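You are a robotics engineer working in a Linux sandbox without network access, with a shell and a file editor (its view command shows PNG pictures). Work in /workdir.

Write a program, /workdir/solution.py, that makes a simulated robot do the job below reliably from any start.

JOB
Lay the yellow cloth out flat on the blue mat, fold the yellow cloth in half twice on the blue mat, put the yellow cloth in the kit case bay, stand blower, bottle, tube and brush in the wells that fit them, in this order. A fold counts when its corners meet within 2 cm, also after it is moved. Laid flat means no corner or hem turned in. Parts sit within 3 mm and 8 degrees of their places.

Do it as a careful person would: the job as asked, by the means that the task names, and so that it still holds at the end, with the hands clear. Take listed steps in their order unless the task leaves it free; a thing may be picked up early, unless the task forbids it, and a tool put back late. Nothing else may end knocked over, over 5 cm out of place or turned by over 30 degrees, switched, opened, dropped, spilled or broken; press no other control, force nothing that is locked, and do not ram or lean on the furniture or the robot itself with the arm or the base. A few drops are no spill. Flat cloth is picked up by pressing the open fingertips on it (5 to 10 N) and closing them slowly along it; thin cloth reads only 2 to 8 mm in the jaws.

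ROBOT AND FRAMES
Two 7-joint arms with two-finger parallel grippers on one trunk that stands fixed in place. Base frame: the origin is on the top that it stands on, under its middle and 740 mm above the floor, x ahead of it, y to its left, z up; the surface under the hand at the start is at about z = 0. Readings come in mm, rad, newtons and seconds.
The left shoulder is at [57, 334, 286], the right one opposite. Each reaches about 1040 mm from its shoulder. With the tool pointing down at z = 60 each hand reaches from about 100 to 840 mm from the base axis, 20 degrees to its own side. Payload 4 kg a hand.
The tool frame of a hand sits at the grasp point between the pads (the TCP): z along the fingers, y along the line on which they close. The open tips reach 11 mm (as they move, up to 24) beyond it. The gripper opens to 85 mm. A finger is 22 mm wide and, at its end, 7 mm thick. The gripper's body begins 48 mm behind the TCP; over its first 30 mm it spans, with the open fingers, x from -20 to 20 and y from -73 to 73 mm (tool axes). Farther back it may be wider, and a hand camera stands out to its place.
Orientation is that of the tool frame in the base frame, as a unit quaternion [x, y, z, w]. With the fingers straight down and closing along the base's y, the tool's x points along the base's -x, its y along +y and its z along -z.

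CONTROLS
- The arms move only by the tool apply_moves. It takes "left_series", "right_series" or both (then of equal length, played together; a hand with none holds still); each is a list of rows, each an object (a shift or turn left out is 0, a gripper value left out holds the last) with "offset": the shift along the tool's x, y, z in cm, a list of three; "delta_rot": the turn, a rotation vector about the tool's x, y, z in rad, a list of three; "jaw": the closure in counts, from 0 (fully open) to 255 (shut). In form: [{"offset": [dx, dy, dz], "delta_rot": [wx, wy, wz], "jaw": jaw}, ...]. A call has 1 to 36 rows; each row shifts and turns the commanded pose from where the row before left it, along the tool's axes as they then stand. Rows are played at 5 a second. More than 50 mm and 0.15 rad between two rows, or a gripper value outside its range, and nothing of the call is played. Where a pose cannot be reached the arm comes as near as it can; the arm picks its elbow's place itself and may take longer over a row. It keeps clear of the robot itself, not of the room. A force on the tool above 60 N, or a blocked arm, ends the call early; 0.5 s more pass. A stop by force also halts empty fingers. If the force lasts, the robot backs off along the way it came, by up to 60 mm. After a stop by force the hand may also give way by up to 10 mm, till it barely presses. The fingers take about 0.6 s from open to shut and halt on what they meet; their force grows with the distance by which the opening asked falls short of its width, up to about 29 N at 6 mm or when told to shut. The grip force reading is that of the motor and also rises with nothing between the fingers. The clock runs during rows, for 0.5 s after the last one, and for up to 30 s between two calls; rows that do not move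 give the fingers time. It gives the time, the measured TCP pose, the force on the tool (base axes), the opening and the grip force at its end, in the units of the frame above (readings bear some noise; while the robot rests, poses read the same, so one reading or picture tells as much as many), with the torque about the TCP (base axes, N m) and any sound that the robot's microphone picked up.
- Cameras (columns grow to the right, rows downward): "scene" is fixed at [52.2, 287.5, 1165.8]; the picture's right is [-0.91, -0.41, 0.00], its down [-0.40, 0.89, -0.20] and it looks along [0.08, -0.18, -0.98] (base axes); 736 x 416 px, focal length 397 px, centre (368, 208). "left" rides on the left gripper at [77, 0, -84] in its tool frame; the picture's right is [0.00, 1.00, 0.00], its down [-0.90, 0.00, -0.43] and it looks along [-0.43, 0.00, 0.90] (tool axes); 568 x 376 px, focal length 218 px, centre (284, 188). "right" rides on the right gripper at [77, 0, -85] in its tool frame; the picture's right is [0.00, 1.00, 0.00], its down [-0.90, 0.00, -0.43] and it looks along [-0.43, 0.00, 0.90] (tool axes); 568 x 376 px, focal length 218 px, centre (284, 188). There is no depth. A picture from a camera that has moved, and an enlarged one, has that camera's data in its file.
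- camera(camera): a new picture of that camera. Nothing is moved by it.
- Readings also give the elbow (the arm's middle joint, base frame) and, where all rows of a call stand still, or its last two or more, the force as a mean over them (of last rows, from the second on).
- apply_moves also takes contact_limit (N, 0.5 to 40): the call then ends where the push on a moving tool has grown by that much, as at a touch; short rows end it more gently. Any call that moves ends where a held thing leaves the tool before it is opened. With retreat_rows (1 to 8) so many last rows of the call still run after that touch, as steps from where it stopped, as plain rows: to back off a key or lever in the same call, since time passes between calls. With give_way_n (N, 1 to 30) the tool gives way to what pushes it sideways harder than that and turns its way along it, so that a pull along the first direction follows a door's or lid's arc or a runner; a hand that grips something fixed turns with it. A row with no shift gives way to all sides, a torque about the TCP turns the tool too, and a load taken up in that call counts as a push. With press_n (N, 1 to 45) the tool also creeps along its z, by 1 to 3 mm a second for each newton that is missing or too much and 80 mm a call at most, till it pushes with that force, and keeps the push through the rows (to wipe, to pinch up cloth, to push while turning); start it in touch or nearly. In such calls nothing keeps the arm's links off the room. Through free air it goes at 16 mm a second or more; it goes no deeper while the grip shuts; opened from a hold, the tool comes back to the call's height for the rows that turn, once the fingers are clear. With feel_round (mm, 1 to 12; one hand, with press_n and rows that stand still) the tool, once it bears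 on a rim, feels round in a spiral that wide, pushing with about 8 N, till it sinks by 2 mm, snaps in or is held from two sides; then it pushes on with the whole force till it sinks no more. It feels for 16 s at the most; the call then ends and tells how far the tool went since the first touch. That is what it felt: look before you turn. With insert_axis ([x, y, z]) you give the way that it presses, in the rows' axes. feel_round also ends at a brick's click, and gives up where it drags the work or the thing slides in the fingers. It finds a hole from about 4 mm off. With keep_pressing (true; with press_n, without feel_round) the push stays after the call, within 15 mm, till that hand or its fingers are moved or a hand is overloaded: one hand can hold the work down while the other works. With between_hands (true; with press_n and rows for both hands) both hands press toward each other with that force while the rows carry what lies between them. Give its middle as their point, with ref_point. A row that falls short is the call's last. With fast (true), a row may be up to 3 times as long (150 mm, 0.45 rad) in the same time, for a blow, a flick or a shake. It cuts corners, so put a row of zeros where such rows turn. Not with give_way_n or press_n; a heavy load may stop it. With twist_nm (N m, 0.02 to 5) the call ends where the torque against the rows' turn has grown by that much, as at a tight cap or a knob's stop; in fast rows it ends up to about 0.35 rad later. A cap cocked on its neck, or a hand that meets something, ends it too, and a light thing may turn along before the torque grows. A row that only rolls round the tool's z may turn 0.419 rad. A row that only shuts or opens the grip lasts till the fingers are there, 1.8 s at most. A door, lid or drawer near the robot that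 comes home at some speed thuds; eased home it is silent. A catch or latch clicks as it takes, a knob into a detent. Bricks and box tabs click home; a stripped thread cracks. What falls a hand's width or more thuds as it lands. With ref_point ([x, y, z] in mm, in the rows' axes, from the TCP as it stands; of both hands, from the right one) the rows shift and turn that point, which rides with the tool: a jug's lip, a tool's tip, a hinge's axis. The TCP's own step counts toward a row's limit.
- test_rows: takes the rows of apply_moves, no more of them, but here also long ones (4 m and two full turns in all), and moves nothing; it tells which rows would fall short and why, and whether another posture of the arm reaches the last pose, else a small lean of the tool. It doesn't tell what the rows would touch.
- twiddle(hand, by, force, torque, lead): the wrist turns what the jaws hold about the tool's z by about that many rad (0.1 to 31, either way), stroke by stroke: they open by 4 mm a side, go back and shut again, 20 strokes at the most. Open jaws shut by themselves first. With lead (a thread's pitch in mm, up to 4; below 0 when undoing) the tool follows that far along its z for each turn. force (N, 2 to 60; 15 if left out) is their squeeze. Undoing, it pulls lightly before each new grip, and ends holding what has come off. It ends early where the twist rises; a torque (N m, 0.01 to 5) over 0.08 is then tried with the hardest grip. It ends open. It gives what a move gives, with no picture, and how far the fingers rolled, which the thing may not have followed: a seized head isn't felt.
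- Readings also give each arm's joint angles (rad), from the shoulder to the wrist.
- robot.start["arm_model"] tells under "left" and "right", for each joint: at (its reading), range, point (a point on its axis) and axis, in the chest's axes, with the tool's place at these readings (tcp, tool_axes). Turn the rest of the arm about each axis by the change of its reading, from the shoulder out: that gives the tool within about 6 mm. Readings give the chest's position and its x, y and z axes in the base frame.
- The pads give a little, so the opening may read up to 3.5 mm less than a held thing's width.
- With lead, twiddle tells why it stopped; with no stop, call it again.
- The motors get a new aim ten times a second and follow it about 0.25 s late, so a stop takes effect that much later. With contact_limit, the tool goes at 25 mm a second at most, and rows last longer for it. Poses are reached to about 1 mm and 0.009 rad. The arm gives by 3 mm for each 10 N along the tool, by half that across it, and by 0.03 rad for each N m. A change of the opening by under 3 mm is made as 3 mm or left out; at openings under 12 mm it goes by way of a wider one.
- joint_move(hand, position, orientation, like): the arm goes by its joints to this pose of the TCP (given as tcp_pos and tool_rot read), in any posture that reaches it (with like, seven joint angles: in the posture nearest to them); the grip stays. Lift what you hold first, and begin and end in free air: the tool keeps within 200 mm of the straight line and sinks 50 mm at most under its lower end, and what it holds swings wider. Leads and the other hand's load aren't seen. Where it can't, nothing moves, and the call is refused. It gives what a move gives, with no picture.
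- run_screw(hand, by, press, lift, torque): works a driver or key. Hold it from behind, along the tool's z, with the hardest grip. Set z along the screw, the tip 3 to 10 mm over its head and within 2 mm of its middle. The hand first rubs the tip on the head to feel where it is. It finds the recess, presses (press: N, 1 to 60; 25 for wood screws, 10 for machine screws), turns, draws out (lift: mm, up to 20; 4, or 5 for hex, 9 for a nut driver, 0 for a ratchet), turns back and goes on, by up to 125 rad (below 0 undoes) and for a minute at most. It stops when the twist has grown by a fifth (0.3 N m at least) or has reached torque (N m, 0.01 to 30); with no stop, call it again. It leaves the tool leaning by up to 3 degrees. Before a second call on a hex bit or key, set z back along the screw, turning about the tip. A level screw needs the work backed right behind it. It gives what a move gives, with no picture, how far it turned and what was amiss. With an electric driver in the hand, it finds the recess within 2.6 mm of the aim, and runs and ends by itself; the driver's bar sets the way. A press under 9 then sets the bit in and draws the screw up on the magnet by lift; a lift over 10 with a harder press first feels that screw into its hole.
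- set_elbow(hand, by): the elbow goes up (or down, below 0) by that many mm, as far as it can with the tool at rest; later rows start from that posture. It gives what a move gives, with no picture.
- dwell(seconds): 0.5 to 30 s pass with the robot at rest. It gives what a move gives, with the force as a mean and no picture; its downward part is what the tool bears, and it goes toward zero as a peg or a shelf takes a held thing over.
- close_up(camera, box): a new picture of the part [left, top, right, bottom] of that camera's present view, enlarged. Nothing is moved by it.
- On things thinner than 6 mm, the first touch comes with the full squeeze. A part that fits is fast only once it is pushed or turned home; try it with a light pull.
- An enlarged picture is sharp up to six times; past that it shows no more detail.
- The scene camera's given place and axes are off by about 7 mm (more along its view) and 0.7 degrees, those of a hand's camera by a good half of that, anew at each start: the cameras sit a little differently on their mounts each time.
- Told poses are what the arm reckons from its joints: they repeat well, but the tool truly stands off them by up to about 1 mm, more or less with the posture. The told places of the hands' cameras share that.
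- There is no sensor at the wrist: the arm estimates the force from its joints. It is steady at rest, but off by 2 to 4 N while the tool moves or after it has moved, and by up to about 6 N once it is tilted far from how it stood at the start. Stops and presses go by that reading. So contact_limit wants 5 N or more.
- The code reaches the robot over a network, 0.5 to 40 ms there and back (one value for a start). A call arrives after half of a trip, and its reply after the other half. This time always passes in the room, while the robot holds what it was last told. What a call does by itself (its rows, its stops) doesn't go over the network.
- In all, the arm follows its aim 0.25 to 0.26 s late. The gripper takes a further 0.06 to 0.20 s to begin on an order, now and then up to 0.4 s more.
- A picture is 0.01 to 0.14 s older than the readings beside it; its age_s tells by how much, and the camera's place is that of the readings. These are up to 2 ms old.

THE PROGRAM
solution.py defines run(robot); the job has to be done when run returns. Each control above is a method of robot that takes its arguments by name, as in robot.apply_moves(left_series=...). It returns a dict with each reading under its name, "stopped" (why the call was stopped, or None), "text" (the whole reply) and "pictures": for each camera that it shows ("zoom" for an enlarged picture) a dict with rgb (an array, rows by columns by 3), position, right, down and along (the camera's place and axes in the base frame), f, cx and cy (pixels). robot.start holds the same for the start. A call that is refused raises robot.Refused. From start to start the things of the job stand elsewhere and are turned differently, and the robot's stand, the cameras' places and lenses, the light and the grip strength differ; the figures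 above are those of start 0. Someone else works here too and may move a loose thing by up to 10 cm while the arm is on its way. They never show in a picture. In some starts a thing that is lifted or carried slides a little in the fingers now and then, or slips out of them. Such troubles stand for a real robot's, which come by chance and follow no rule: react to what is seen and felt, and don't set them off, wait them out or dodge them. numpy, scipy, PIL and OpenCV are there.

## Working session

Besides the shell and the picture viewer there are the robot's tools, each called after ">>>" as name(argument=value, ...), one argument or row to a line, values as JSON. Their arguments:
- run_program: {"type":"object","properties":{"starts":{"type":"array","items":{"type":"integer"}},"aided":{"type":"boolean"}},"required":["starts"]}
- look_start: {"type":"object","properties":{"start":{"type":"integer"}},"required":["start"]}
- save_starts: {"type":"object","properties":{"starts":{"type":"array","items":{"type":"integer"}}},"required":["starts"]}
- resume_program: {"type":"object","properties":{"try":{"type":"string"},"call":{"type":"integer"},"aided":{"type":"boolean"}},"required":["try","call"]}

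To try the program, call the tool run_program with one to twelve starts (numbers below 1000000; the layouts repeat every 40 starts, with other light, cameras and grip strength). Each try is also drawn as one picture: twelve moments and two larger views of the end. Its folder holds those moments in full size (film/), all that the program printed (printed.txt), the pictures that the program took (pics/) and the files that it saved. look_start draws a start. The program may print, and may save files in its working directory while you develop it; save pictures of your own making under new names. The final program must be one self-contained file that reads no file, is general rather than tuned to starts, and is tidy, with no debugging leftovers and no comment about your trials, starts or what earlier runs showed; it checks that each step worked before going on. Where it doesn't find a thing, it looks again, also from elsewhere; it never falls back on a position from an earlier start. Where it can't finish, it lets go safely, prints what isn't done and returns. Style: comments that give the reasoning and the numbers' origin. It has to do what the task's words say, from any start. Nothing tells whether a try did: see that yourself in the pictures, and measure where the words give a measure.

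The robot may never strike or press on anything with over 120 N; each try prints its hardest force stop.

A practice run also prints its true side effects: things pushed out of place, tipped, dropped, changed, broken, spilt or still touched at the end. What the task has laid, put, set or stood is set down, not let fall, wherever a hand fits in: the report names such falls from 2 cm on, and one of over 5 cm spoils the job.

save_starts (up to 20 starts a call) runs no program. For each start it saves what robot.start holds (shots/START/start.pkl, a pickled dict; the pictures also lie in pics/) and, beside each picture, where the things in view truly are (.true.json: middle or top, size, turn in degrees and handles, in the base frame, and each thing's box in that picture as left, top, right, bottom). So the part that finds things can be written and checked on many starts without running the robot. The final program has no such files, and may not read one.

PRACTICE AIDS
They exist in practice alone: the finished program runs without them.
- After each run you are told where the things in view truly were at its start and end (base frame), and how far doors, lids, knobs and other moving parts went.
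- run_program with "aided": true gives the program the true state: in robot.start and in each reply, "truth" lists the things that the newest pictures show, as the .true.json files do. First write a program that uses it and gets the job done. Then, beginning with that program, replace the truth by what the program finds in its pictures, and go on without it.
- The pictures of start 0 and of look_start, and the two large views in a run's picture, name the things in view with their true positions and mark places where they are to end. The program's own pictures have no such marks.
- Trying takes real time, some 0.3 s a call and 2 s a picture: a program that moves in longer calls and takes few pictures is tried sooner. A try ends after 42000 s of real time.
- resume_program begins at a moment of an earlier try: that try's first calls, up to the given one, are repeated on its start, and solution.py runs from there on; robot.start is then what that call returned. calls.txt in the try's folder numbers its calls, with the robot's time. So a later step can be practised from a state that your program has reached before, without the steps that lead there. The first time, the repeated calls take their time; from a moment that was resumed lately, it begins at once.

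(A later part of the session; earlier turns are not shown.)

```bash
cd /workdir && ls && ls dev | head -80 && wc -l dev/core.py dev/vision.py dev/survey.py dev/outline.py dev/hang.py dev/cloth.py dev/parts.py dev/full.py dev/spy.py dev/lib3.py && cat mk && cat dev/full.py
```

```text
__pycache__
dev
lg
ll
mk
mont.py
pics
pl
runs
shots
solution.py
start0
summ.py
sv
cloth.py
cloth_old.py
cloth_v047.py
cloth_v2.py
cloth_v3.py
cloth_v4.py
core.py
e1.py
e10.py
e11.py
e12.py
e13.py
e14.py
e15.py
e16.py
e17.py
e18.py
e19.py
e2.py
e20.py
e21.py
e22.py
e23.py
e24.py
e25.py
e26.py
e27.py
e28.py
e29.py
e3.py
e30.py
e31.py
e4.py
e5.py
e6.py
e7.py
e8.py
e9.py
ed.py
fake.py
full.py
hang.py
lib0.py
lib1.py
lib2.py
lib3.py
m009.pkl
mounts.pkl
off.py
outline.py
parts.py
probe.py
spy.py
state
survey.py
t1.py
t10.py
t11.py
t12.py
t13.py
t14.py
t15.py
t16.py
t17.py
t18.py
t19.py
t2.py
t20.py
t21.py
t22.py
t23.py
t24.py
t25.py
t26.py
t27.py
t28.py
t3.py
t4.py
t5.py
t6.py
   322 dev/core.py
   444 dev/vision.py
   135 dev/survey.py
   208 dev/outline.py
    80 dev/hang.py
   675 dev/cloth.py
   408 dev/parts.py
    10 dev/full.py
    90 dev/spy.py
    26 dev/lib3.py
  2398 total
#!/bin/bash
cd /workdir/dev; for f in "$@"; do cat $f.py; echo; echo; done > ../solution.py; python3 -m py_compile ../solution.py
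IRON=0;STOW='open'
@guarded
def run(r):
    globals().update(variant())
    s=site_for(r);c=Cloth(s);p=Parts(s)
    p.clear_mat(c.look())
    try: c.finish()
    except Trouble as t: print('CLOTH FAILED',t)
    p.locate()
    for n in WELLS: p.stand(n)
```

```bash
cd /workdir && cat dev/parts.py
```

```text
# ---------------------------------------------------------------- handling the four things

# The TCP's height on a thing. The pads lie on its widest part, and at 30 degrees of tilt
# the fingertips end just above the case when it stands in its well.
GRIP_HEIGHT = {"blower": 54.0, "bottle": 52.0, "tube": 52.0, "brush": 55.0}
GRIP_WIDTH = {"blower": 49.0, "bottle": 30.0, "tube": 22.0, "brush": 16.0}
PLAY = 20.0       # by which the jaws open wider than a thing
SQUEEZE = 7.0     # by which they are told to shut narrower: this gives their full force
LOW = 5.0         # a carried thing's foot over the mat
LEVELS = (LOW, CASE_TOP + 11, 92.0, 128.0)  # the others clear the case, the three low things and the blower
BY_CASE = ("dark", "pale")
HOVER = 75.0      # above a grip, for a last look
PARKED = 140.0    # the band along the mat's right edge that the cloth never sweeps
WELL_YAW = -60.0  # the right hand then leans past the things that already stand in the row


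@dataclass(frozen=True)
class Hold:
    """How a thing sits between the pads. They centre it and leave it three freedoms: the hand's
    tilt at which it is upright, the TCP's height on it, and how far its axis misses the TCP."""
    hand: str
    name: str
    tilt: float
    height: float
    miss: float

    def thing(self, pose):
        across, axis = (pose.axes @ np.insert(heading(angle), 1, 0) for angle in (self.tilt, self.tilt - 90))
        return Thing(self.name, pose.pos - self.height * axis + self.miss * across, axis)

    def standing_at(self, foot, yaw):
        pose = tilted(np.zeros(3), yaw, self.tilt)
        return pose.moved(foot - self.thing(pose).foot)


def grip_on(thing, hand, yaw, tilt):
    """The pose that takes a thing, standing or lying, with this yaw and tilt, and the hold that it gives."""
    pose = unwound(hand, tilted(thing.point(GRIP_HEIGHT[thing.name] if thing.upright else 42), yaw, tilt))
    tips = (pose.pos[2] - tip_reach(GRIP_WIDTH[thing.name]) * np.cos(np.radians(tilt))
            - HALF_FINGER * abs(np.sin(np.radians(tilt))))
    pose = pose.raised(max(1.5 - tips, 0))
    axis, foot = thing.axis @ pose.axes, (thing.foot - pose.pos) @ pose.axes
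    upright = bearing(axis[[0, 2]]) + 90
    return pose, Hold(hand, thing.name, upright, -foot @ axis, foot[[0, 2]] @ heading(upright))


class Parts:
    """Moves the blower, the bottle, the tube and the brush."""

    def __init__(self, site):
        self.site, self.arms = site, site.arms
        self.cloth = None  # balls over the cloth while it lies on the mat
        self.hold, self.width, self.likeness = None, None, None  # with the opening and the agreement as gripped

    def locate(self):
        """Finds the things that aren't in their wells, from further places if need be."""
        site, views = self.site, []
        low, high = np.array([10.0, site.right]), np.array([site.far, site.case.centre[1] + 150])
        for y, reaches in ((230, (440, 380)), (270, (380, 470)), (450, (380, 380)), (600, (380, 440))):
            site.travel(site.lookout(site.right + y, reaches))
            views += [site.eyes.look(hand) for hand in HANDS]
            found = {}
            for name in (name for name in WELLS if name not in site.stood):
                thing, score = find_thing(views, name, low, high)
                if thing is not None:
                    spot = thing.point(40)[:2]
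                    close = [site.eyes.look(view.camera, thing.box(35)) for view in views[-2:] if view.shows(thing.point(40))]
                    thing, score = find_thing(close, name, spot - 60, spot + 60)
                found[name] = (thing, score)
            log('locate', {n: (t and R0(t.foot), t and bool(t.upright), round(s, 2), t and miss(t)) for n, (t, s) in found.items()})
            site.things.update({name: thing for name, (thing, score) in found.items() if score > 0.45})
            missing = [name for name, (_, score) in found.items() if score <= 0.45]
            if not missing:
                return
        raise Trouble(f"the {missing[0]} wasn't found")

    def gap(self, hand, pose, opening, name):
        """The room round the hand; its fingertips may come close to the mat."""
        middles, radii = hand_balls(pose, opening)
        return min(self.site.clearance((middles, radii), but=name), np.min((middles[:, 2] - radii)[radii > 6]) + 5)

    def grips(self, name, hands, toward, tilts):
        """The grips that keep clear of everything else, those first that have most room and turn least."""
        thing, grips = self.site.things[name], []
        if thing.upright:  # under 30 degrees the blower's nozzle would meet the gripper's body
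            angles = itertools.product(range(0, 360, 15), [tilt for tilt in tilts if tilt >= 30 or name != "blower"])
        else:  # a quarter turn about the closing line is to stand it up
            angles = [(bearing(thing.axis) + 180 * (tilt < 0), tilt) for tilt in (45, 52, -22, -32, -45)]
        for (yaw, tilt), hand in itertools.product(angles, hands):
            pose, hold = grip_on(thing, hand, yaw, tilt)
            way = [pose.raised(z) for z in (0, 25, 50, HOVER)]
            if in_reach(hand, way[0]) and in_reach(hand, way[-1]):
                room = min(self.gap(hand, step, GRIP_WIDTH[name] + PLAY, name) for step in way)
                if room > 3:
                    cost = abs(pose.yaw - toward) / 25 + abs(tilt) / 5 + 8 * (hand == "left") - min(room, 22)
                    grips.append((cost, pose, hold))
        return [grip[1:] for grip in sorted(grips, key=lambda grip: grip[0])]

    def room(self, thing):
        """The room round a thing in this place."""
        room = self.site.clearance(thing.balls, but=thing.name)
        return room if self.cloth is None else min(room, gap_between(thing.balls, self.cloth) + 9)

    def carrying_way(self, hold, start, foot, yaw):
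        """Poses that take the held thing from the pose start to stand with its foot at this point. It is
        carried as low as it can be, by a detour if need be, so that a slip does least harm."""
        end, first_tilt = hold.standing_at(foot, yaw), start.lean @ heading(start.yaw)
        least_room = min(9, self.room(hold.thing(start)) - 2)

        def carried(station, level):
            pose = tilted(at_height(station, 0), *station[2:])
            return pose.raised(level - hold.thing(pose).rims[..., 2].min())

        def free(pose):
            return (in_reach(hold.hand, pose) and self.room(hold.thing(pose)) > least_room
                    and self.gap(hold.hand, pose, GRIP_WIDTH[hold.name], hold.name) > 3)

        def levels_along(stations, below):
            levels = []
            for station in stations:
                levels.append(next((level for level in LEVELS if level < below and free(carried(station, level))), None))
                if levels[-1] is None:
                    return None
            return ndimage.maximum_filter1d(levels, 3)

        first, last, best, height = start.pos[:2], end.pos[:2], None, np.inf
        vias = [first + share * (last - first) + aside * left_of(unit(last - first))
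                for aside in (0, 50, -50, 100, -100, 160, -160) for share in (0.5, 0.2, 0.8)]
        vias = [via for via in vias if 40 < via[0] < self.site.far - 20 and via[1] > self.site.right + 20]
        # A lying thing is turned upright where it lies or, for want of room there, where it arrives.
        tilts = [hold.tilt] if hold.thing(start).upright else [hold.tilt, first_tilt]
        for via, tilt in itertools.product(vias, tilts) if free(end) else ():
            turns = np.array([(*first, start.yaw, first_tilt), (*first, start.yaw, tilt), (*via, (start.yaw + yaw) / 2, tilt),
                              (*last, yaw, tilt), (*last, yaw, hold.tilt)])
            stations = [station for old, new in zip(turns, turns[1:])  # 22 mm or 10 degrees apart
                        for station in np.linspace(old, new, int(np.ceil(np.max(np.abs(new - old) / (22, 22, 10, 10)))), endpoint=False)]
            levels = levels_along([*stations, turns[-1]], height)
            if levels is not None:
                best, height = [*map(carried, [*stations, turns[-1]], levels), end], levels.max()
                if height <= max(foot[2], LOW):
                    break
        return best

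    @staticmethod
    def stand_by(hand, point):
        """A pose in which the idle hand is out of the way of the other one at this point. For the wells,
        the left upper arm has to lean away from the right wrist."""
        if hand == "left" and point[1] > 150:
            return tilted([190, 650, 390], 150, 15)
        return tilted([430, np.clip(point[1] + 330 * SIDE[hand], -520, 500), 390], 90 * SIDE[hand], 25)

    def pick(self, name, pose, hold):
        """Takes a last look from above the grip, since the thing may have been moved, and grips it."""
        site, hand, thing = self.site, hold.hand, self.site.things[name]
        site.travel({hand: pose.raised(HOVER), OTHER[hand]: self.stand_by(OTHER[hand], thing.foot)}, GRIP_WIDTH[name] + PLAY)
        views = [site.eyes.look(hand, thing.box(20))]
        if thing.upright:
            seen, score = refine(views, lambda x: standing(name, x), thing.foot[:2], [3.0, 3.0])
        else:
            seen, score = refine(views, lambda x: lying(name, x[:2], x[2]),
                                 [*thing.point(40)[:2], bearing(thing.axis)], [3.0, 3.0, 6.0])
        shift = seen.point(hold.height) - thing.point(hold.height)
        log('pick', name, hand, round(pose.yaw), round(hold.tilt), R0(shift, 1), round(score, 2), miss(seen))
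        if score < 0.45 or np.linalg.norm(shift) > 10:
            raise Trouble(f"the {name} is no longer where it was")
        pose = pose.moved(shift)
        self.arms.go(Step({hand: pose.raised(15)}, speed=90), Step({hand: pose}, speed=45), Step(rows=1))
        self.arms.go(Step(jaws={hand: GRIP_WIDTH[name] - SQUEEZE}, rows=4), Step(rows=2))
        log('grip', self.arms.width(hand), self.arms.readings[hand + '_finger_force'])
        self.hold, self.width = hold, self.arms.width(hand)
        self.check_grip()
        self.likeness = agreement(self.view_of_hold(), hold.thing(self.arms.pose(hand)), BY_CASE)

    def check_grip(self):
        """Empty jaws reach the opening asked, and they close in on a thing that is slipping out."""
        hold, width = self.hold, self.arms.width(self.hold.hand)
        if not -SQUEEZE + 1 < width - GRIP_WIDTH[hold.name] < 6 or width < self.width - 2.5:
            self.hold = None
            raise Trouble(f"the {hold.name} isn't in the hand")

    def carry(self, foot, yaw):
        hand = self.hold.hand
        way = self.carrying_way(self.hold, self.arms.aim[hand], foot, yaw)
        if way is None:
            raise Trouble(f"no clear way was found for the {self.hold.name}")
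        if SIDE[hand] * (foot[1] - way[0].pos[1]) < 0:  # the idle hand makes room first
            self.arms.go(Step({OTHER[hand]: self.stand_by(OTHER[hand], foot)}))
        self.arms.settle(Step({hand: way[0]}, speed=50), *(Step({hand: pose}, speed=80) for pose in way[1:]))
        self.check_grip()

    def view_of_hold(self):
        hand = self.hold.hand
        return self.site.eyes.look(hand, self.hold.thing(self.arms.pose(hand)).box(10))

    def look_at_hold(self):
        """Measures the hold anew if the hand's camera no longer sees the thing as it was gripped.
        Returns by how far its foot has shifted sideways."""
        hold, pose, view = self.hold, self.arms.pose(self.hold.hand), self.view_of_hold()
        likeness = agreement(view, hold.thing(pose), BY_CASE)
        log('hold', round(self.likeness, 2), round(likeness, 2), 'true', true_hold(hold, pose))
        if DEBUG: dump_hold([view], hold, pose)
        if likeness > self.likeness - 0.1:
            return 0.0

        def fitted(turn):
            return refine([view], lambda x: Hold(hold.hand, hold.name, *x).thing(pose), [hold.tilt + turn, hold.height, hold.miss],
                          [4.0, 2.0, 2.0], result=lambda x: Hold(hold.hand, hold.name, *x), around_too=BY_CASE)

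        new, score = max(map(fitted, (0, 14, -14, 30, -30)), key=lambda result: result[1])
        log('HOLD CHANGED', R0([new.tilt - hold.tilt, new.height - hold.height, new.miss - hold.miss], 1), round(score, 2), true_hold(new, pose))
        if score < 0.5 * self.likeness:
            self.hold = None
            raise Trouble(f"the {hold.name} has slid out of the grip")
        if score > max(likeness + 0.08, self.likeness - 0.08):
            self.hold, self.likeness = new, score
        return np.linalg.norm((self.hold.thing(pose).foot - hold.thing(pose).foot)[:2])

    def release(self):
        hold, pose = self.hold, self.arms.aim[self.hold.hand]
        self.hold = None
        self.arms.settle(Step(jaws={hold.hand: GRIP_WIDTH[hold.name] + 14}, rows=4), Step(rows=1),
                         Step({hold.hand: pose.raised(25)}, speed=60), Step({hold.hand: pose.raised(HOVER)}, speed=120))

    def lower(self, foot, speed):
        """Lowers the held thing's foot to this point. Returns whether it met something on the way."""
        hand = self.hold.hand
        goal = self.hold.standing_at(foot, self.arms.aim[hand].yaw)
        cause = self.arms.move(Step({hand: goal}, speed=speed), contact_limit=6)
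        self.check_grip()
        return cause is not None

    def seen_standing(self, hand, name, foot):
        """Looks down on the thing that was just let go. Returns whether it stands there."""
        view = self.site.eyes.look(hand, standing(name, foot, foot[2]).box(20))
        thing, score = refine([view], lambda x: standing(name, x, foot[2]), foot[:2], [2.0, 2.0],
                              around_too=BY_CASE if foot[2] else ("dark",))
        self.site.things[name] = thing
        log('stands', name, R0(thing.foot - foot, 1), round(score, 2), miss(thing))
        return score > 0.45 and np.linalg.norm(thing.foot - foot) < 5

    def set_down(self, spot, yaw):
        """Stands the held thing on the mat."""
        hand, name = self.hold.hand, self.hold.name
        self.carry(at_height(spot, LOW), yaw)
        if self.look_at_hold():
            self.arms.go(*(Step({hand: self.hold.standing_at(at_height(spot, z), yaw)}, speed=40) for z in (15, 8)))
        self.lower(at_height(spot, -1.5), 15)
        self.release()
        if not self.seen_standing(hand, name, at_height(spot, 0)):
            raise Trouble(f"the {name} doesn't stand where it was set down")

    def parking(self, hold, start):
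        """A free spot that this hold reaches, and the yaw there. While the cloth needs the mat, that is in the band
        along its right edge, though any spot will do for standing up what has fallen. Later it is in the open."""
        site, options = self.site, []
        best, width = (95 if self.cloth else 240), (112 if self.cloth and hold.thing(start).upright else 400)
        for spot in grid((160, site.right + 47), (site.far - 44, site.right + width), 16.0).reshape(-1, 2):
            room = self.room(standing(hold.name, spot))
            if room > 25:  # next to the right shoulder it would be hard to take again
                cost = (np.linalg.norm(spot - start.pos[:2]) / 10 + abs(spot[1] - site.right - best) / 3 - min(room, 45)
                        + max(290 - spot[0], 0) / 2)
                options += [(cost + abs(turn) / 8, spot, start.yaw + turn) for turn in range(-180, 181, 30)]

        def fits(spot, yaw):
            pose = hold.standing_at(at_height(spot, 0), yaw)
            return (in_reach(hold.hand, pose) and in_reach(hold.hand, pose.raised(HOVER))
                    and min(self.gap(hold.hand, pose.raised(z), GRIP_WIDTH[hold.name] + PLAY, hold.name) for z in (0, 40)) > 10)

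        places = (option[1:] for option in sorted(options, key=lambda option: option[0]) if fits(*option[1:]))
        return next(((spot, yaw) for spot, yaw in itertools.islice(places, 4)
                     if self.carrying_way(hold, start, at_height(spot, LOW), yaw)), None)

    def can_go(self, pose, hold):
        return self.site.way_to({hold.hand: pose, OTHER[hold.hand]: self.stand_by(OTHER[hold.hand], pose.pos)}) is not None

    def park(self, name):
        for pose, hold in self.grips(name, HANDS, -90, (15, 30, 40))[:16]:
            place = self.parking(hold, pose)
            if place and self.can_go(pose, hold):
                self.pick(name, pose, hold)
                self.set_down(*place)
                return
        raise Trouble(f"no way was found to move the {name}")

    def recover(self):
        """After a step that failed: sets down what is still held, aside or else on the spot, and frees the hands."""
        def aside():
            place = self.parking(self.hold, self.arms.aim[self.hold.hand])
            if place:
                self.set_down(*place)

        def on_the_spot():
            self.lower(at_height(self.hold.thing(self.arms.aim[self.hold.hand]).foot, -2), 25)
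            self.release()

        for way in (self.check_grip, aside, on_the_spot):
            try:
                if self.hold is not None:
                    way()
            except Trouble as trouble:
                print("While letting go:", trouble)
        self.hold = None
        self.site.withdraw()

    def clear_mat(self, outline):
        """Stands the things that the cloth would sweep over aside: first the blower, which needs most room."""
        spots = grid(outline.line.min(axis=0), outline.line.max(axis=0) + 20, 20.0).reshape(-1, 2)
        middles = at_height(spots[outline.covers(spots)], 25)
        self.cloth = (middles, np.full(len(middles), 30.0))  # a heap is up to 55 high
        self.locate()
        troubles = 0
        while troubles < 6:
            in_the_way = [thing for thing in self.site.things.values() if not thing.upright
                          or thing.foot[1] + thing.radius > self.site.right + PARKED]
            if not in_the_way:
                self.cloth = None
                return
            in_the_way.sort(key=lambda thing: (thing.name != "blower", thing.foot[1]))
            try:
                self.park(in_the_way[troubles % len(in_the_way)].name)
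            except Trouble as trouble:
                print("Trying again:", trouble)
                troubles += 1
                self.recover()
                self.locate()
        raise Trouble("the mat couldn't be cleared for the cloth")

    def before_well(self, hold):
        """A point over the bay from which the hand's camera sees the well beside the held thing, and the yaw
        at which the hand has most room from there down into the well. None if it has no reach or room."""
        case, options = self.site.case, []
        well = case.well(hold.name)
        for yaw, way in itertools.product(WELL_YAW + np.arange(-28, 29, 7), (0, -20, -40)):
            point = at_height(well + 60 * heading(case.turn + way), LEVELS[1])
            feet = [point, (point + at_height(well, point[2])) / 2] + [at_height(well, z) for z in (point[2], 20, CASE_FLOOR)]
            poses = [hold.standing_at(foot, yaw) for foot in feet]
            if in_reach(hold.hand, poses[0]) and in_reach(hold.hand, poses[-1]):
                room = min(gap_between(hand_balls(pose, GRIP_WIDTH[hold.name] + 14), balls)
                           for pose in poses for balls in self.site.others(hold.name))
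                if room > 4:
                    options.append((abs(yaw - WELL_YAW) / 7 - way / 20 - min(room, 12), point, yaw))
        return min(options, key=lambda option: option[0])[1:] if options else None

    def well_grip(self, name):
        """A grip with which the right hand can take a standing thing to its well; None if there is none."""
        for tilt in (30, 36) if name == "blower" else (14, 20, 26, 31):
            place = self.before_well(Hold("right", name, tilt, GRIP_HEIGHT[name], 0))
            for pose, hold in self.grips(name, ["right"], WELL_YAW, [tilt])[:2] if place else ():
                way = self.carrying_way(hold, pose, *place)
                down = [hold.standing_at(at_height(self.site.case.well(name), z), place[1]) for z in (LEVELS[1], CASE_FLOOR)]
                start = {"left": self.stand_by("left", place[0]), "right": pose.raised(CRUISE)}
                if way and self.can_go(pose, hold) and self.arms.can_follow([start, *({"right": step} for step in way[::5] + down)]):
                    return pose, hold
        return None

    def insert(self):
        """Carries the held thing to its well, measures both, and lowers it to the well's floor."""
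        site, hand, name = self.site, self.hold.hand, self.hold.name
        for _ in range(3):
            place = self.before_well(self.hold)
            if place is None:
                raise Trouble(f"the {name}'s well is out of reach")
            self.carry(*place)
            guess = site.case.well(name)
            well = measure_well(site.eyes.look(hand, box_round(guess, WELLS[name][1] + 14, CASE_TOP, CASE_TOP)), guess, WELLS[name][1])
            if well is not None:
                break
            site.follow_case(site.eyes.look("left"))
        else:
            raise Trouble(f"the {name}'s well wasn't found")
        site.move_case(fit_case(site.case, {name: well}))
        log('well', name, R0(well - guess, 1), 'true', true_well(name, well))
        if self.look_at_hold() > 3:
            raise Trouble(f"the {name} has turned in the grip")
        self.arms.go(*(Step({hand: self.hold.standing_at(at_height(well, z), place[1])}, speed=60) for z in (LEVELS[1], CASE_TOP + 6)))
        if DEBUG: SPY.peek(); log('above', miss(standing(name, well, CASE_TOP + 5)))
        if self.lower(at_height(well, CASE_TOP - 8), 12):
            down = -UP @ self.arms.aim[hand].axes
            self.arms.move(Step({hand: self.arms.aim[hand]}, rows=5), press_n=8, feel_round=5, insert_axis=down.tolist())
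            self.check_grip()
        foot = self.hold.thing(self.arms.pose(hand)).foot
        log('entered', R0(foot - at_height(well, 0), 1), R0(self.arms.force(hand)))
        if foot[2] > CASE_TOP - 4:
            self.arms.go(Step({hand: self.arms.aim[hand].raised(20)}, speed=60))
            raise Trouble(f"the {name} didn't go into its well")
        self.lower(at_height(foot, CASE_FLOOR - 1.5), 20)
        log('seated', R0(self.hold.thing(self.arms.pose(hand)).foot - at_height(well, 0), 1), R0(self.arms.force(hand)))
        self.release()
        if not self.seen_standing(hand, name, at_height(well, CASE_FLOOR)):
            raise Trouble(f"the {name} doesn't stand in its well")
        site.stood.append(name)

    def stand(self, name):
        """Stands a thing in its well. One that has fallen, or that the right hand can't take, is first parked."""
        for _ in range(6):
            try:
                grip = self.well_grip(name) if self.site.things[name].upright else None
                if grip is None:
                    self.park(name)
                    continue
                self.pick(name, *grip)
                self.insert()
                return
            except Trouble as trouble:
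                print("Trying again:", trouble)
                self.recover()
                self.locate()
        raise Trouble(f"the {name} couldn't be stood in its well")
```

```bash
cd /workdir && cat dev/cloth.py | sed -n 1,340p
```

```text
# ---------------------------------------------------------------- handling the cloth

PRESS = 0.8       # the arm gives 3 mm for 10 N: this and the cloth's 1.7 mm press with about 8 N
INSET = 9.0       # of a pinch from the corner: the finger covers it, or it would fold round the finger
SLACK = 3.0       # left between two grips, since taut cloth would be pulled out of one
RIDGE = 1.4, 2.75  # one layer's ridge reads 1.5 to 2.4 in the jaws; less slips out, and more is two layers
EMPTY = 0.25      # shut jaws read 0.0, and 0.7 more for each layer between them
NEAR = 125.0      # the least x for hanging cloth, which then clears the mast's foot
HANG = np.array([350.0, 40.0, 470.0])  # the cloth's diagonal (424) then hangs clear of the case
HANG_YAWS = 135.0 + np.arange(-150, 151, 30)
WATCH = tilted([350, -220, 215], -90, 75)
ASIDE = {"left": tilted([430, 400, 330], 90, 30), "right": tilted([430, -330, 250], -90, 45)}
RIM = 7.0         # of the table's white edge shows beyond the mat
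OVERHANG = 19.0   # a finger can lift 10 to 25 mm of overhanging cloth from below
# The held end's way onto the lower one: how far short of it, how high, and the lean of a hand that has it
# by its faces. A higher arch would lift the lower half; under a lower one the crease has to roll, and drags it.
ARCH = ((110, 116, 8), (75, 95, 16), (42, 62, 22), (14, 28, 28))
LEANS = sorted(itertools.product((0, 5, -5, 10, -10, 15, -15, 20, -20, 28, 35), repeat=2), key=np.linalg.norm)
HEAP, FLAT, STRIP, PACKET, STOWED = range(5)


# A hem is pinched across, with the outer fingertip 3 on the cloth and the inner one at rest.
# Narrower pinches often push up no ridge.
PINCH, PINCH_DEPTH = 28.0, 31.0
LANDING = PINCH_DEPTH - 8  # a trace of the ridge stays, which leaves the released hem that much short


def holding(point, yaw, lean):
    """The pose that has the shut fingertips' middle at this point."""
    pose = Pose(point, yaw, lean)
    return pose.moved(-tip_reach(0) * pose.axes[:, 2])


def tips_at(point, yaw, tilt):
    """The pose with the shut fingertips' middle above this point, and their lowest edge at its height."""
    return holding(point + HALF_FINGER * abs(np.sin(np.radians(tilt))) * UP, yaw, tilt * heading(yaw))


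def tips_of(pose):
    return pose.pos + tip_reach(0) * pose.axes[:, 2]


def eased(hand, pose):
    """The pose, leant about its fingertips as little as it takes to be in reach."""
    away = unit((pose.wrist - SHOULDER[hand])[:2])
    options = (holding(tips_of(pose), pose.yaw, pose.lean + way * more * away) for more in range(0, 41, 4) for way in (1, -1))
    return next((option for option in options if in_reach(hand, option)), pose)


def abreast(middle, span, z, lean, turn=0.0):
    """Both hands side by side, closing along the bearing turn and leaning that way by lean. Their cameras
    are on the outer sides, and their wrists lean apart by 5 degrees to clear each other."""
    ahead, aside = heading(turn), heading(turn + 90)
    return {hand: eased(hand, holding(at_height(middle + SIDE[hand] * span / 2 * aside, z), turn + 270 * SIDE[hand],
                                      lean * ahead + 5 * SIDE[hand] * aside)) for hand in HANDS}


def opened_back(poses, opening):
    """The same hands opened toward the robot: their far fingertips stay where they are."""
    return {hand: pose.moved((tip_reach(0) - tip_reach(opening)) * pose.axes[:, 2]
                             - opening / 2 * np.sign(pose.axes[0, 1]) * pose.axes[:, 1]) for hand, pose in poses.items()}


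def shifted(poses, xy=(0, 0), z=0.0):
    return {hand: pose.moved(at_height(xy, z)) for hand, pose in poses.items()}


def span_of(poses):
    return tips_of(poses["left"]) - tips_of(poses["right"])


def spaced(poses, by):
    """Both hands' poses, this much further apart."""
    return {hand: pose.moved(SIDE[hand] * by / 2 * unit(span_of(poses))) for hand, pose in poses.items()}


@dataclass(frozen=True, eq=False)
class Mark:
    """A point of a hem at which a hand is to pinch it."""
    rim: np.ndarray
    inward: np.ndarray

    @property
    def point(self):
        """Where the fingertips meet."""
        return at_height(self.rim + PINCH_DEPTH * self.inward, 0)

    @property
    def slide(self):
        """How far the hand slides while it shuts: the inner finger stays put, so the cloth isn't dragged."""
        return PINCH / 2 * self.inward


def edge_marks(edge):
    return [Mark(rim, edge.inward) for rim in (edge.start + INSET * edge.along, edge.end - INSET * edge.along)]


@dataclass(frozen=True)
class Way:
    """Both hands' poses from a pinch to its release, and the mark that each one takes."""
    cost: float
    poses: list
    marks: dict


def cheapest(ways):
    return min(filter(None, ways), key=lambda way: way.cost, default=None)


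class Cloth:
    """Lays the cloth out, folds it and puts it into the bay. It looks before each step and
    goes on from the state that it sees, so a step that failed is made good."""

    def __init__(self, site):
        self.site, self.arms = site, site.arms
        self.stage, self.spreads, self.swept = HEAP, 0, False
        self.random = np.random.default_rng(1)

    @property
    def middle(self):
        """Where the flat cloth is to lie: 18 inside the mat's far edge and 45 from the case."""
        return np.array([self.site.far - 18, self.site.case.outline()[:, 1].min() - 45]) - CLOTH / 2

    @property
    def brink(self):
        """The x of the table's far edge."""
        return self.site.far + RIM

    def in_bay(self, xy, margin=0.0):
        return bool(np.all(np.abs(self.site.case.local(xy) - BAY_MIDDLE) < BAY_HALF - margin))

    def floor(self, xy):
        return CASE_FLOOR if self.in_bay(xy) else 0.0

    def look(self):
        """Finds the cloth and checks on the case from afar, then takes the outline from four sides."""
        site = self.site
        site.travel({**site.lookout(self.middle[1], (380, 380)), "left": site.over_case()})
        whole = [site.eyes.look(hand) for hand in HANDS]
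        site.follow_case(whole[0])
        rough = Outline(whole, (10, site.right), (site.far + 50, site.case.centre[1] + 140))
        low, high = rough.line.min(axis=0) - 30, rough.line.max(axis=0) + 30
        box, views = box_round((low + high) / 2, (high - low) / 2, 0, 20), []
        for reaches in ((380, 480), (480, 380)):
            site.travel(site.lookout(np.clip(rough.middle[1], -150, 220), reaches))
            views += [site.eyes.look(hand, box) for hand in HANDS]
        outline = Outline(views, low, high, self.floor(rough.middle) + 1)
        if DEBUG: dump(outline, self)
        return outline

    def stage_of(self, outline):
        """What the outline shows. A heap can look like a fold, so it counts one step on at the most."""
        lengths = np.array(sorted(outline.side_pairs, key=sum))
        stray = max(outline.stray(edge) for edge in outline.sides)
        beyond = outline.line[:, 0].max() - self.site.far

        def sized(short, long):
            return all(low < length < high for pair, (low, high) in zip(lengths, (short, long)) for length in pair)

        # A fold whose corners miss by some mm leaves the cloth wider than its half by half of that.
        whole, half = (CLOTH - 17, CLOTH + 14), (CLOTH / 2 - 14, CLOTH / 2 + 11)
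        packet = sized(half, half) and stray < 14
        stages = {STOWED: packet and self.in_bay(outline.line, -2), PACKET: packet and not self.in_bay(outline.middle),
                  STRIP: sized(half, whole) and stray < 11,
                  FLAT: sized(whole, whole) and stray < 14.5 and beyond < 4 and not outline.ears and outline.area > 0.96 * CLOTH ** 2}
        log('sides', R0(lengths), round(stray, 1), len(outline.ears), round(outline.area / CLOTH ** 2, 3), round(beyond))
        return max((stage for stage, seen in stages.items() if seen and beyond < RIM + 32 and stage <= self.stage + 1), default=HEAP)

    # ------------------------------------------------------------ pinching

    def has_room(self, hand, pose, opening, margin=8.0):
        return in_reach(hand, pose) and self.site.clearance(hand_balls(pose, opening)) > margin

    @staticmethod
    def pressed(poses, opening, slide):
        """Where the hands press on the mat with open fingers if, on shutting, they are to slide to these poses."""
        return shifted(poses, -np.asarray(slide), tip_reach(opening) - tip_reach(0) - PRESS)

    def pinch(self, poses, opening, slide=(0, 0)):
        """Presses the fingertips on the cloth, shuts them and lifts them just off it. Returns the jaws' openings."""
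        start = self.pressed(poses, opening, slide)
        self.arms.go(Step(shifted(start, z=13), speed=120), Step(start, speed=30), Step(rows=1),
                     Step(shifted(poses, z=-PRESS), dict.fromkeys(poses, 0), rows=7), Step(rows=2),
                     Step(shifted(poses, z=6), speed=30), Step(rows=1))
        log('pinch', [self.arms.width(h) for h in poses])
        return {hand: self.arms.width(hand) for hand in poses}

    def unpinch(self, poses, opening, slide=(0, 0)):
        """Undoes a pinch: the fingertips press on the cloth and draw its ridge flat as they open."""
        end = self.pressed(poses, opening + 3, slide)
        self.arms.go(Step(shifted(poses, z=-PRESS), speed=30), Step(end, dict.fromkeys(poses, opening + 3), rows=7),
                     Step(rows=1), Step(shifted(end, z=9), speed=30), Step(shifted(end, z=70)))

    def pair_way(self, marks, stations):
        """The best way for both hands through these pairs of points, closing across the line between them.
        They lean along it as little as it takes to have reach and room. None if no way does."""
        ways = []
        for first, *cameras in itertools.product((0, 1), (0, 180), (0, 180)):
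            ends = {"left": first, "right": 1 - first}
            turns = np.unwrap([bearing(pair[first] - pair[1 - first]) for pair in stations], period=360)
            if np.abs(wrap(turns - 90)).max() > 112:  # the arms would cross
                continue
            yaws, apart = {}, {}
            for hand, camera in zip(HANDS, cameras):
                halfway = Pose(stations[len(turns) // 2][ends[hand]], turns.mean() + camera)
                yaws[hand] = turns - turns.mean() + unwound(hand, halfway).yaw
                apart[hand] = SIDE[hand] * (-1 if camera else 1)

            def poses_at(index, leans):
                return {hand: tips_at(stations[index][ends[hand]], yaws[hand][index], apart[hand] * lean)
                        for hand, lean in zip(HANDS, leans)}

            def fits(poses):
                return (all(self.has_room(hand, pose, PINCH + 4) for hand, pose in poses.items())
                        and hands_gap(poses, PINCH + 4) > 4 and arms_gap(poses) > 10)

            take = next((leans for leans in LEANS if fits(poses_at(0, leans)) and fits(shifted(poses_at(0, leans), -marks[0].slide))), None)
            lay = take and next((leans for leans in LEANS if fits(poses_at(-1, leans))), None)
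            for start, end in ((take, take), (take, lay)) if lay else ():
                poses = [{hand: eased(hand, pose) for hand, pose in poses_at(index, leans).items()}
                         for index, leans in enumerate(np.linspace(start, end, len(stations)))]
                if all(fits(pair) for pair in poses):
                    turning = sum(abs(yaws[hand][0] - self.arms.aim[hand].yaw) for hand in HANDS) / 40
                    ways.append(Way(np.abs([start, end]).sum() + np.ptp(turns) / 6 + turning, poses,
                                    {hand: marks[index] for hand, index in ends.items()}))
                    break
        return cheapest(ways)

    def trailing_way(self, marks, lead, hang, end, outward, run):
        """The way to lift the cloth by these marks till it hangs free, and to trail it down for the length
        of run till the hands are at either side of end. What faced the bearing lead then faces outward."""
        points, back, swing = np.array([mark.point for mark in marks]), -heading(outward), wrap(outward - lead)
        start, end = points.mean(axis=0), at_height(end, self.floor(end))

        def station(middle, share):
            return middle + turned(points - start, share * swing)

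        # The hands rise over the cloth's middle, so that it isn't dragged.
        up = at_height(start[:2] + 0.45 * hang * np.mean([mark.inward for mark in marks], axis=0), hang + CASE_TOP)
        up[0] = max(up[0], NEAR)
        top = end + at_height(run * back, hang + CASE_TOP - end[2])
        stations = [points, station(start + [0.1, 0.1, 0.3] * (up - start), 0)]
        stations += [station(up + share * (top - up), share) for share in np.linspace(0, 1, int(abs(swing) / 25) + 3)]
        # The lower hem is either brushed along the mat before it lies down, or drawn in over the table's
        # edge, which catches what is tucked under and turns it out.
        down = ((0, hang - 70), (55, hang - 95), (150, 0.42 * hang)) if outward else ((0, hang), (40, hang - 14), (0.42 * hang, 0.72 * hang))
        stations += [station(end + at_height((run - gone) * back, z), 1) for gone, z in down + ((run - 30, 25), (run - 8, 8), (run, 0))]
        return self.pair_way(marks, stations)

    def get_ready(self, ready, opening, onward):
        """Brings the open hands to these poses. Returns whether they can go on from there through the further ones."""
        for limit in (30, 10):
            self.site.unwind(limit)
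            self.site.travel(ready, opening)
            if self.arms.can_follow(onward):
                return True
        return False

    def take(self, outline, way):
        """Pinches one layer of the cloth at the way's marks, after a last look from just above. Returns
        the way's further poses, spaced to suit the grips; None if the hands can't go there or took hold badly."""
        slide, poses = way.marks["left"].slide, {}
        if not self.get_ready(shifted(way.poses[0], -slide, 70), PINCH, way.poses):
            return None
        log('way', round(way.cost), [(round(p.yaw), round(p.lean @ heading(p.yaw))) for q in (way.poses[0], way.poses[-1]) for p in q.values()])
        for hand, mark in way.marks.items():
            shift = outline.shift_in(self.site.eyes.look(hand, box_round(mark.rim, 55, 0, 5)), mark.rim + 8 * mark.inward)
            if shift is None:
                raise Trouble("the cloth is no longer where it was")
            poses[hand] = way.poses[0][hand].moved(at_height(shift + outline.rim(mark.rim, mark.inward) * mark.inward, 0))
            if not self.has_room(hand, poses[hand].moved(at_height(-slide, 0)), PINCH + 4, 5):
                return None
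        if not all(RIDGE[0] < width < RIDGE[1] for width in self.pinch(poses, PINCH, slide).values()):
            self.unpinch(poses, PINCH, slide)
            return None
        more = np.linalg.norm(span_of(poses)) - np.linalg.norm(span_of(way.poses[0])) - SLACK
        return [spaced(pair, more) for pair in way.poses[1:]]

    def release_hem(self, poses, outward):
        self.unpinch(poses, PINCH, -(PINCH / 2 + 1.5) * heading(outward))

    # ------------------------------------------------------------ laying it flat

    def spread(self, outline):
        """Trails the cloth out by the neatest hem, or by a long part of one. Returns whether it did.
        A corner that tucked under tends to do so again, so chance has a growing share in the choice."""
        edges = outline.hems + [(edge, 60 + (CLOTH - edge.length) / 3) for edge in outline.hem_parts
                                if 120 < edge.length < CLOTH - 25]
        plans = []
        for number, (edge, flaws) in enumerate(sorted(edges, key=lambda pair: pair[1])[:5]):
            marks, lead = edge_marks(edge), bearing(-edge.inward)
            for outward in (0, 180):
                if abs(wrap(outward - lead)) < 125 and max(mark.rim[0] for mark in marks) < self.site.far + 3:
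                    end = self.middle + (CLOTH / 2 - PINCH_DEPTH + outward / 30) * heading(outward)
                    run = self.brink + 45 - end[0] if outward else min(end[0] - NEAR, 370)
                    way = self.trailing_way(marks, lead, np.hypot(CLOTH, CLOTH - edge.length) - PINCH_DEPTH + 5, end, outward, run)
                    if way:
                        tucks_stay = 25 if outward == 0 and outline.area > 0.88 * CLOTH ** 2 else 0
                        plans.append((flaws + tucks_stay + way.cost / 4 + self.random.uniform(0, 8 * self.spreads), number, way, outward))
        tried = []
        for _, number, way, outward in sorted(plans, key=lambda plan: plan[0]):
            if number not in tried and len(tried) < 3:
                tried.append(number)
                log('spread', round(np.linalg.norm(span_of(way.poses[0])) + 2 * INSET), 'faces', round(bearing(-way.marks['left'].inward)), 'to', outward)
                path = self.take(outline, way)
                if path:
                    self.arms.go(*(Step(poses, speed=150) for poses in path[:-6]), Step(rows=4),
                                 *(Step(poses, speed=speed) for poses, speed in zip(path[-6:-1], (150, 100, 130, 130, 70))))
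                    self.release_hem(path[-1], outward)
                    return True
        return False

    def sweep(self, ear):
        """Turns out a corner that is folded over on top. A shut fingertip catches the flap from the inside,
        rises with it, tips it over its fold and smooths it down. Returns whether a hand had the room."""
        ways = []
        for hand, side, tilt in itertools.product(HANDS, (90, -90), (0, 12, -12, 24)):
            first = unwound(hand, tips_at(at_height(ear.tip, 0), bearing(ear.inward) + side, tilt))
            way = [first.moved(at_height((inside + 7) * ear.inward, z)) for inside, z in (
                (2 * ear.gap + 18, 15), (2 * ear.gap + 18, 3), (2 * ear.gap - 4, 3), (ear.gap, 8), (ear.gap - 8, 8),
                (ear.gap - 18, 1.5), (ear.gap - 28, 1.5), (ear.gap - 28, 70))]
            if all(self.has_room(hand, pose, 0) for pose in way):
                ways.append((abs(tilt) + abs(first.yaw - self.arms.aim[hand].yaw) / 20, hand, way))
        if not ways:
            return False
        _, hand, way = min(ways, key=lambda option: option[0])
        log('sweep', hand, R0(ear.tip), round(ear.gap))
        self.site.travel({hand: way[0].raised(55), OTHER[hand]: ASIDE[OTHER[hand]]}, 0)
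        self.arms.go(*(Step({hand: pose}, speed=speed) for pose, speed in zip(way, (120, 30, 50, 50, 50, 40, 40, 120))))
        return True

    def corner_pinch(self, corner):
        """The left hand's pose and opening for pinching up a corner of the outline; None if it has no room."""
        edge = max(corner.before, corner.after, key=lambda edge: edge.length)
        if edge.length > 35 and corner.angle > 60:
            closing, opening = edge.inward, 30.0
            inset = min(self.random.uniform(16, 56), edge.length - 15)
            point = corner.tip + inset * (edge.along if edge is corner.after else -edge.along) + (3 + opening / 2) * closing
        else:
            closing, opening = left_of(corner.inward), 40.0
```

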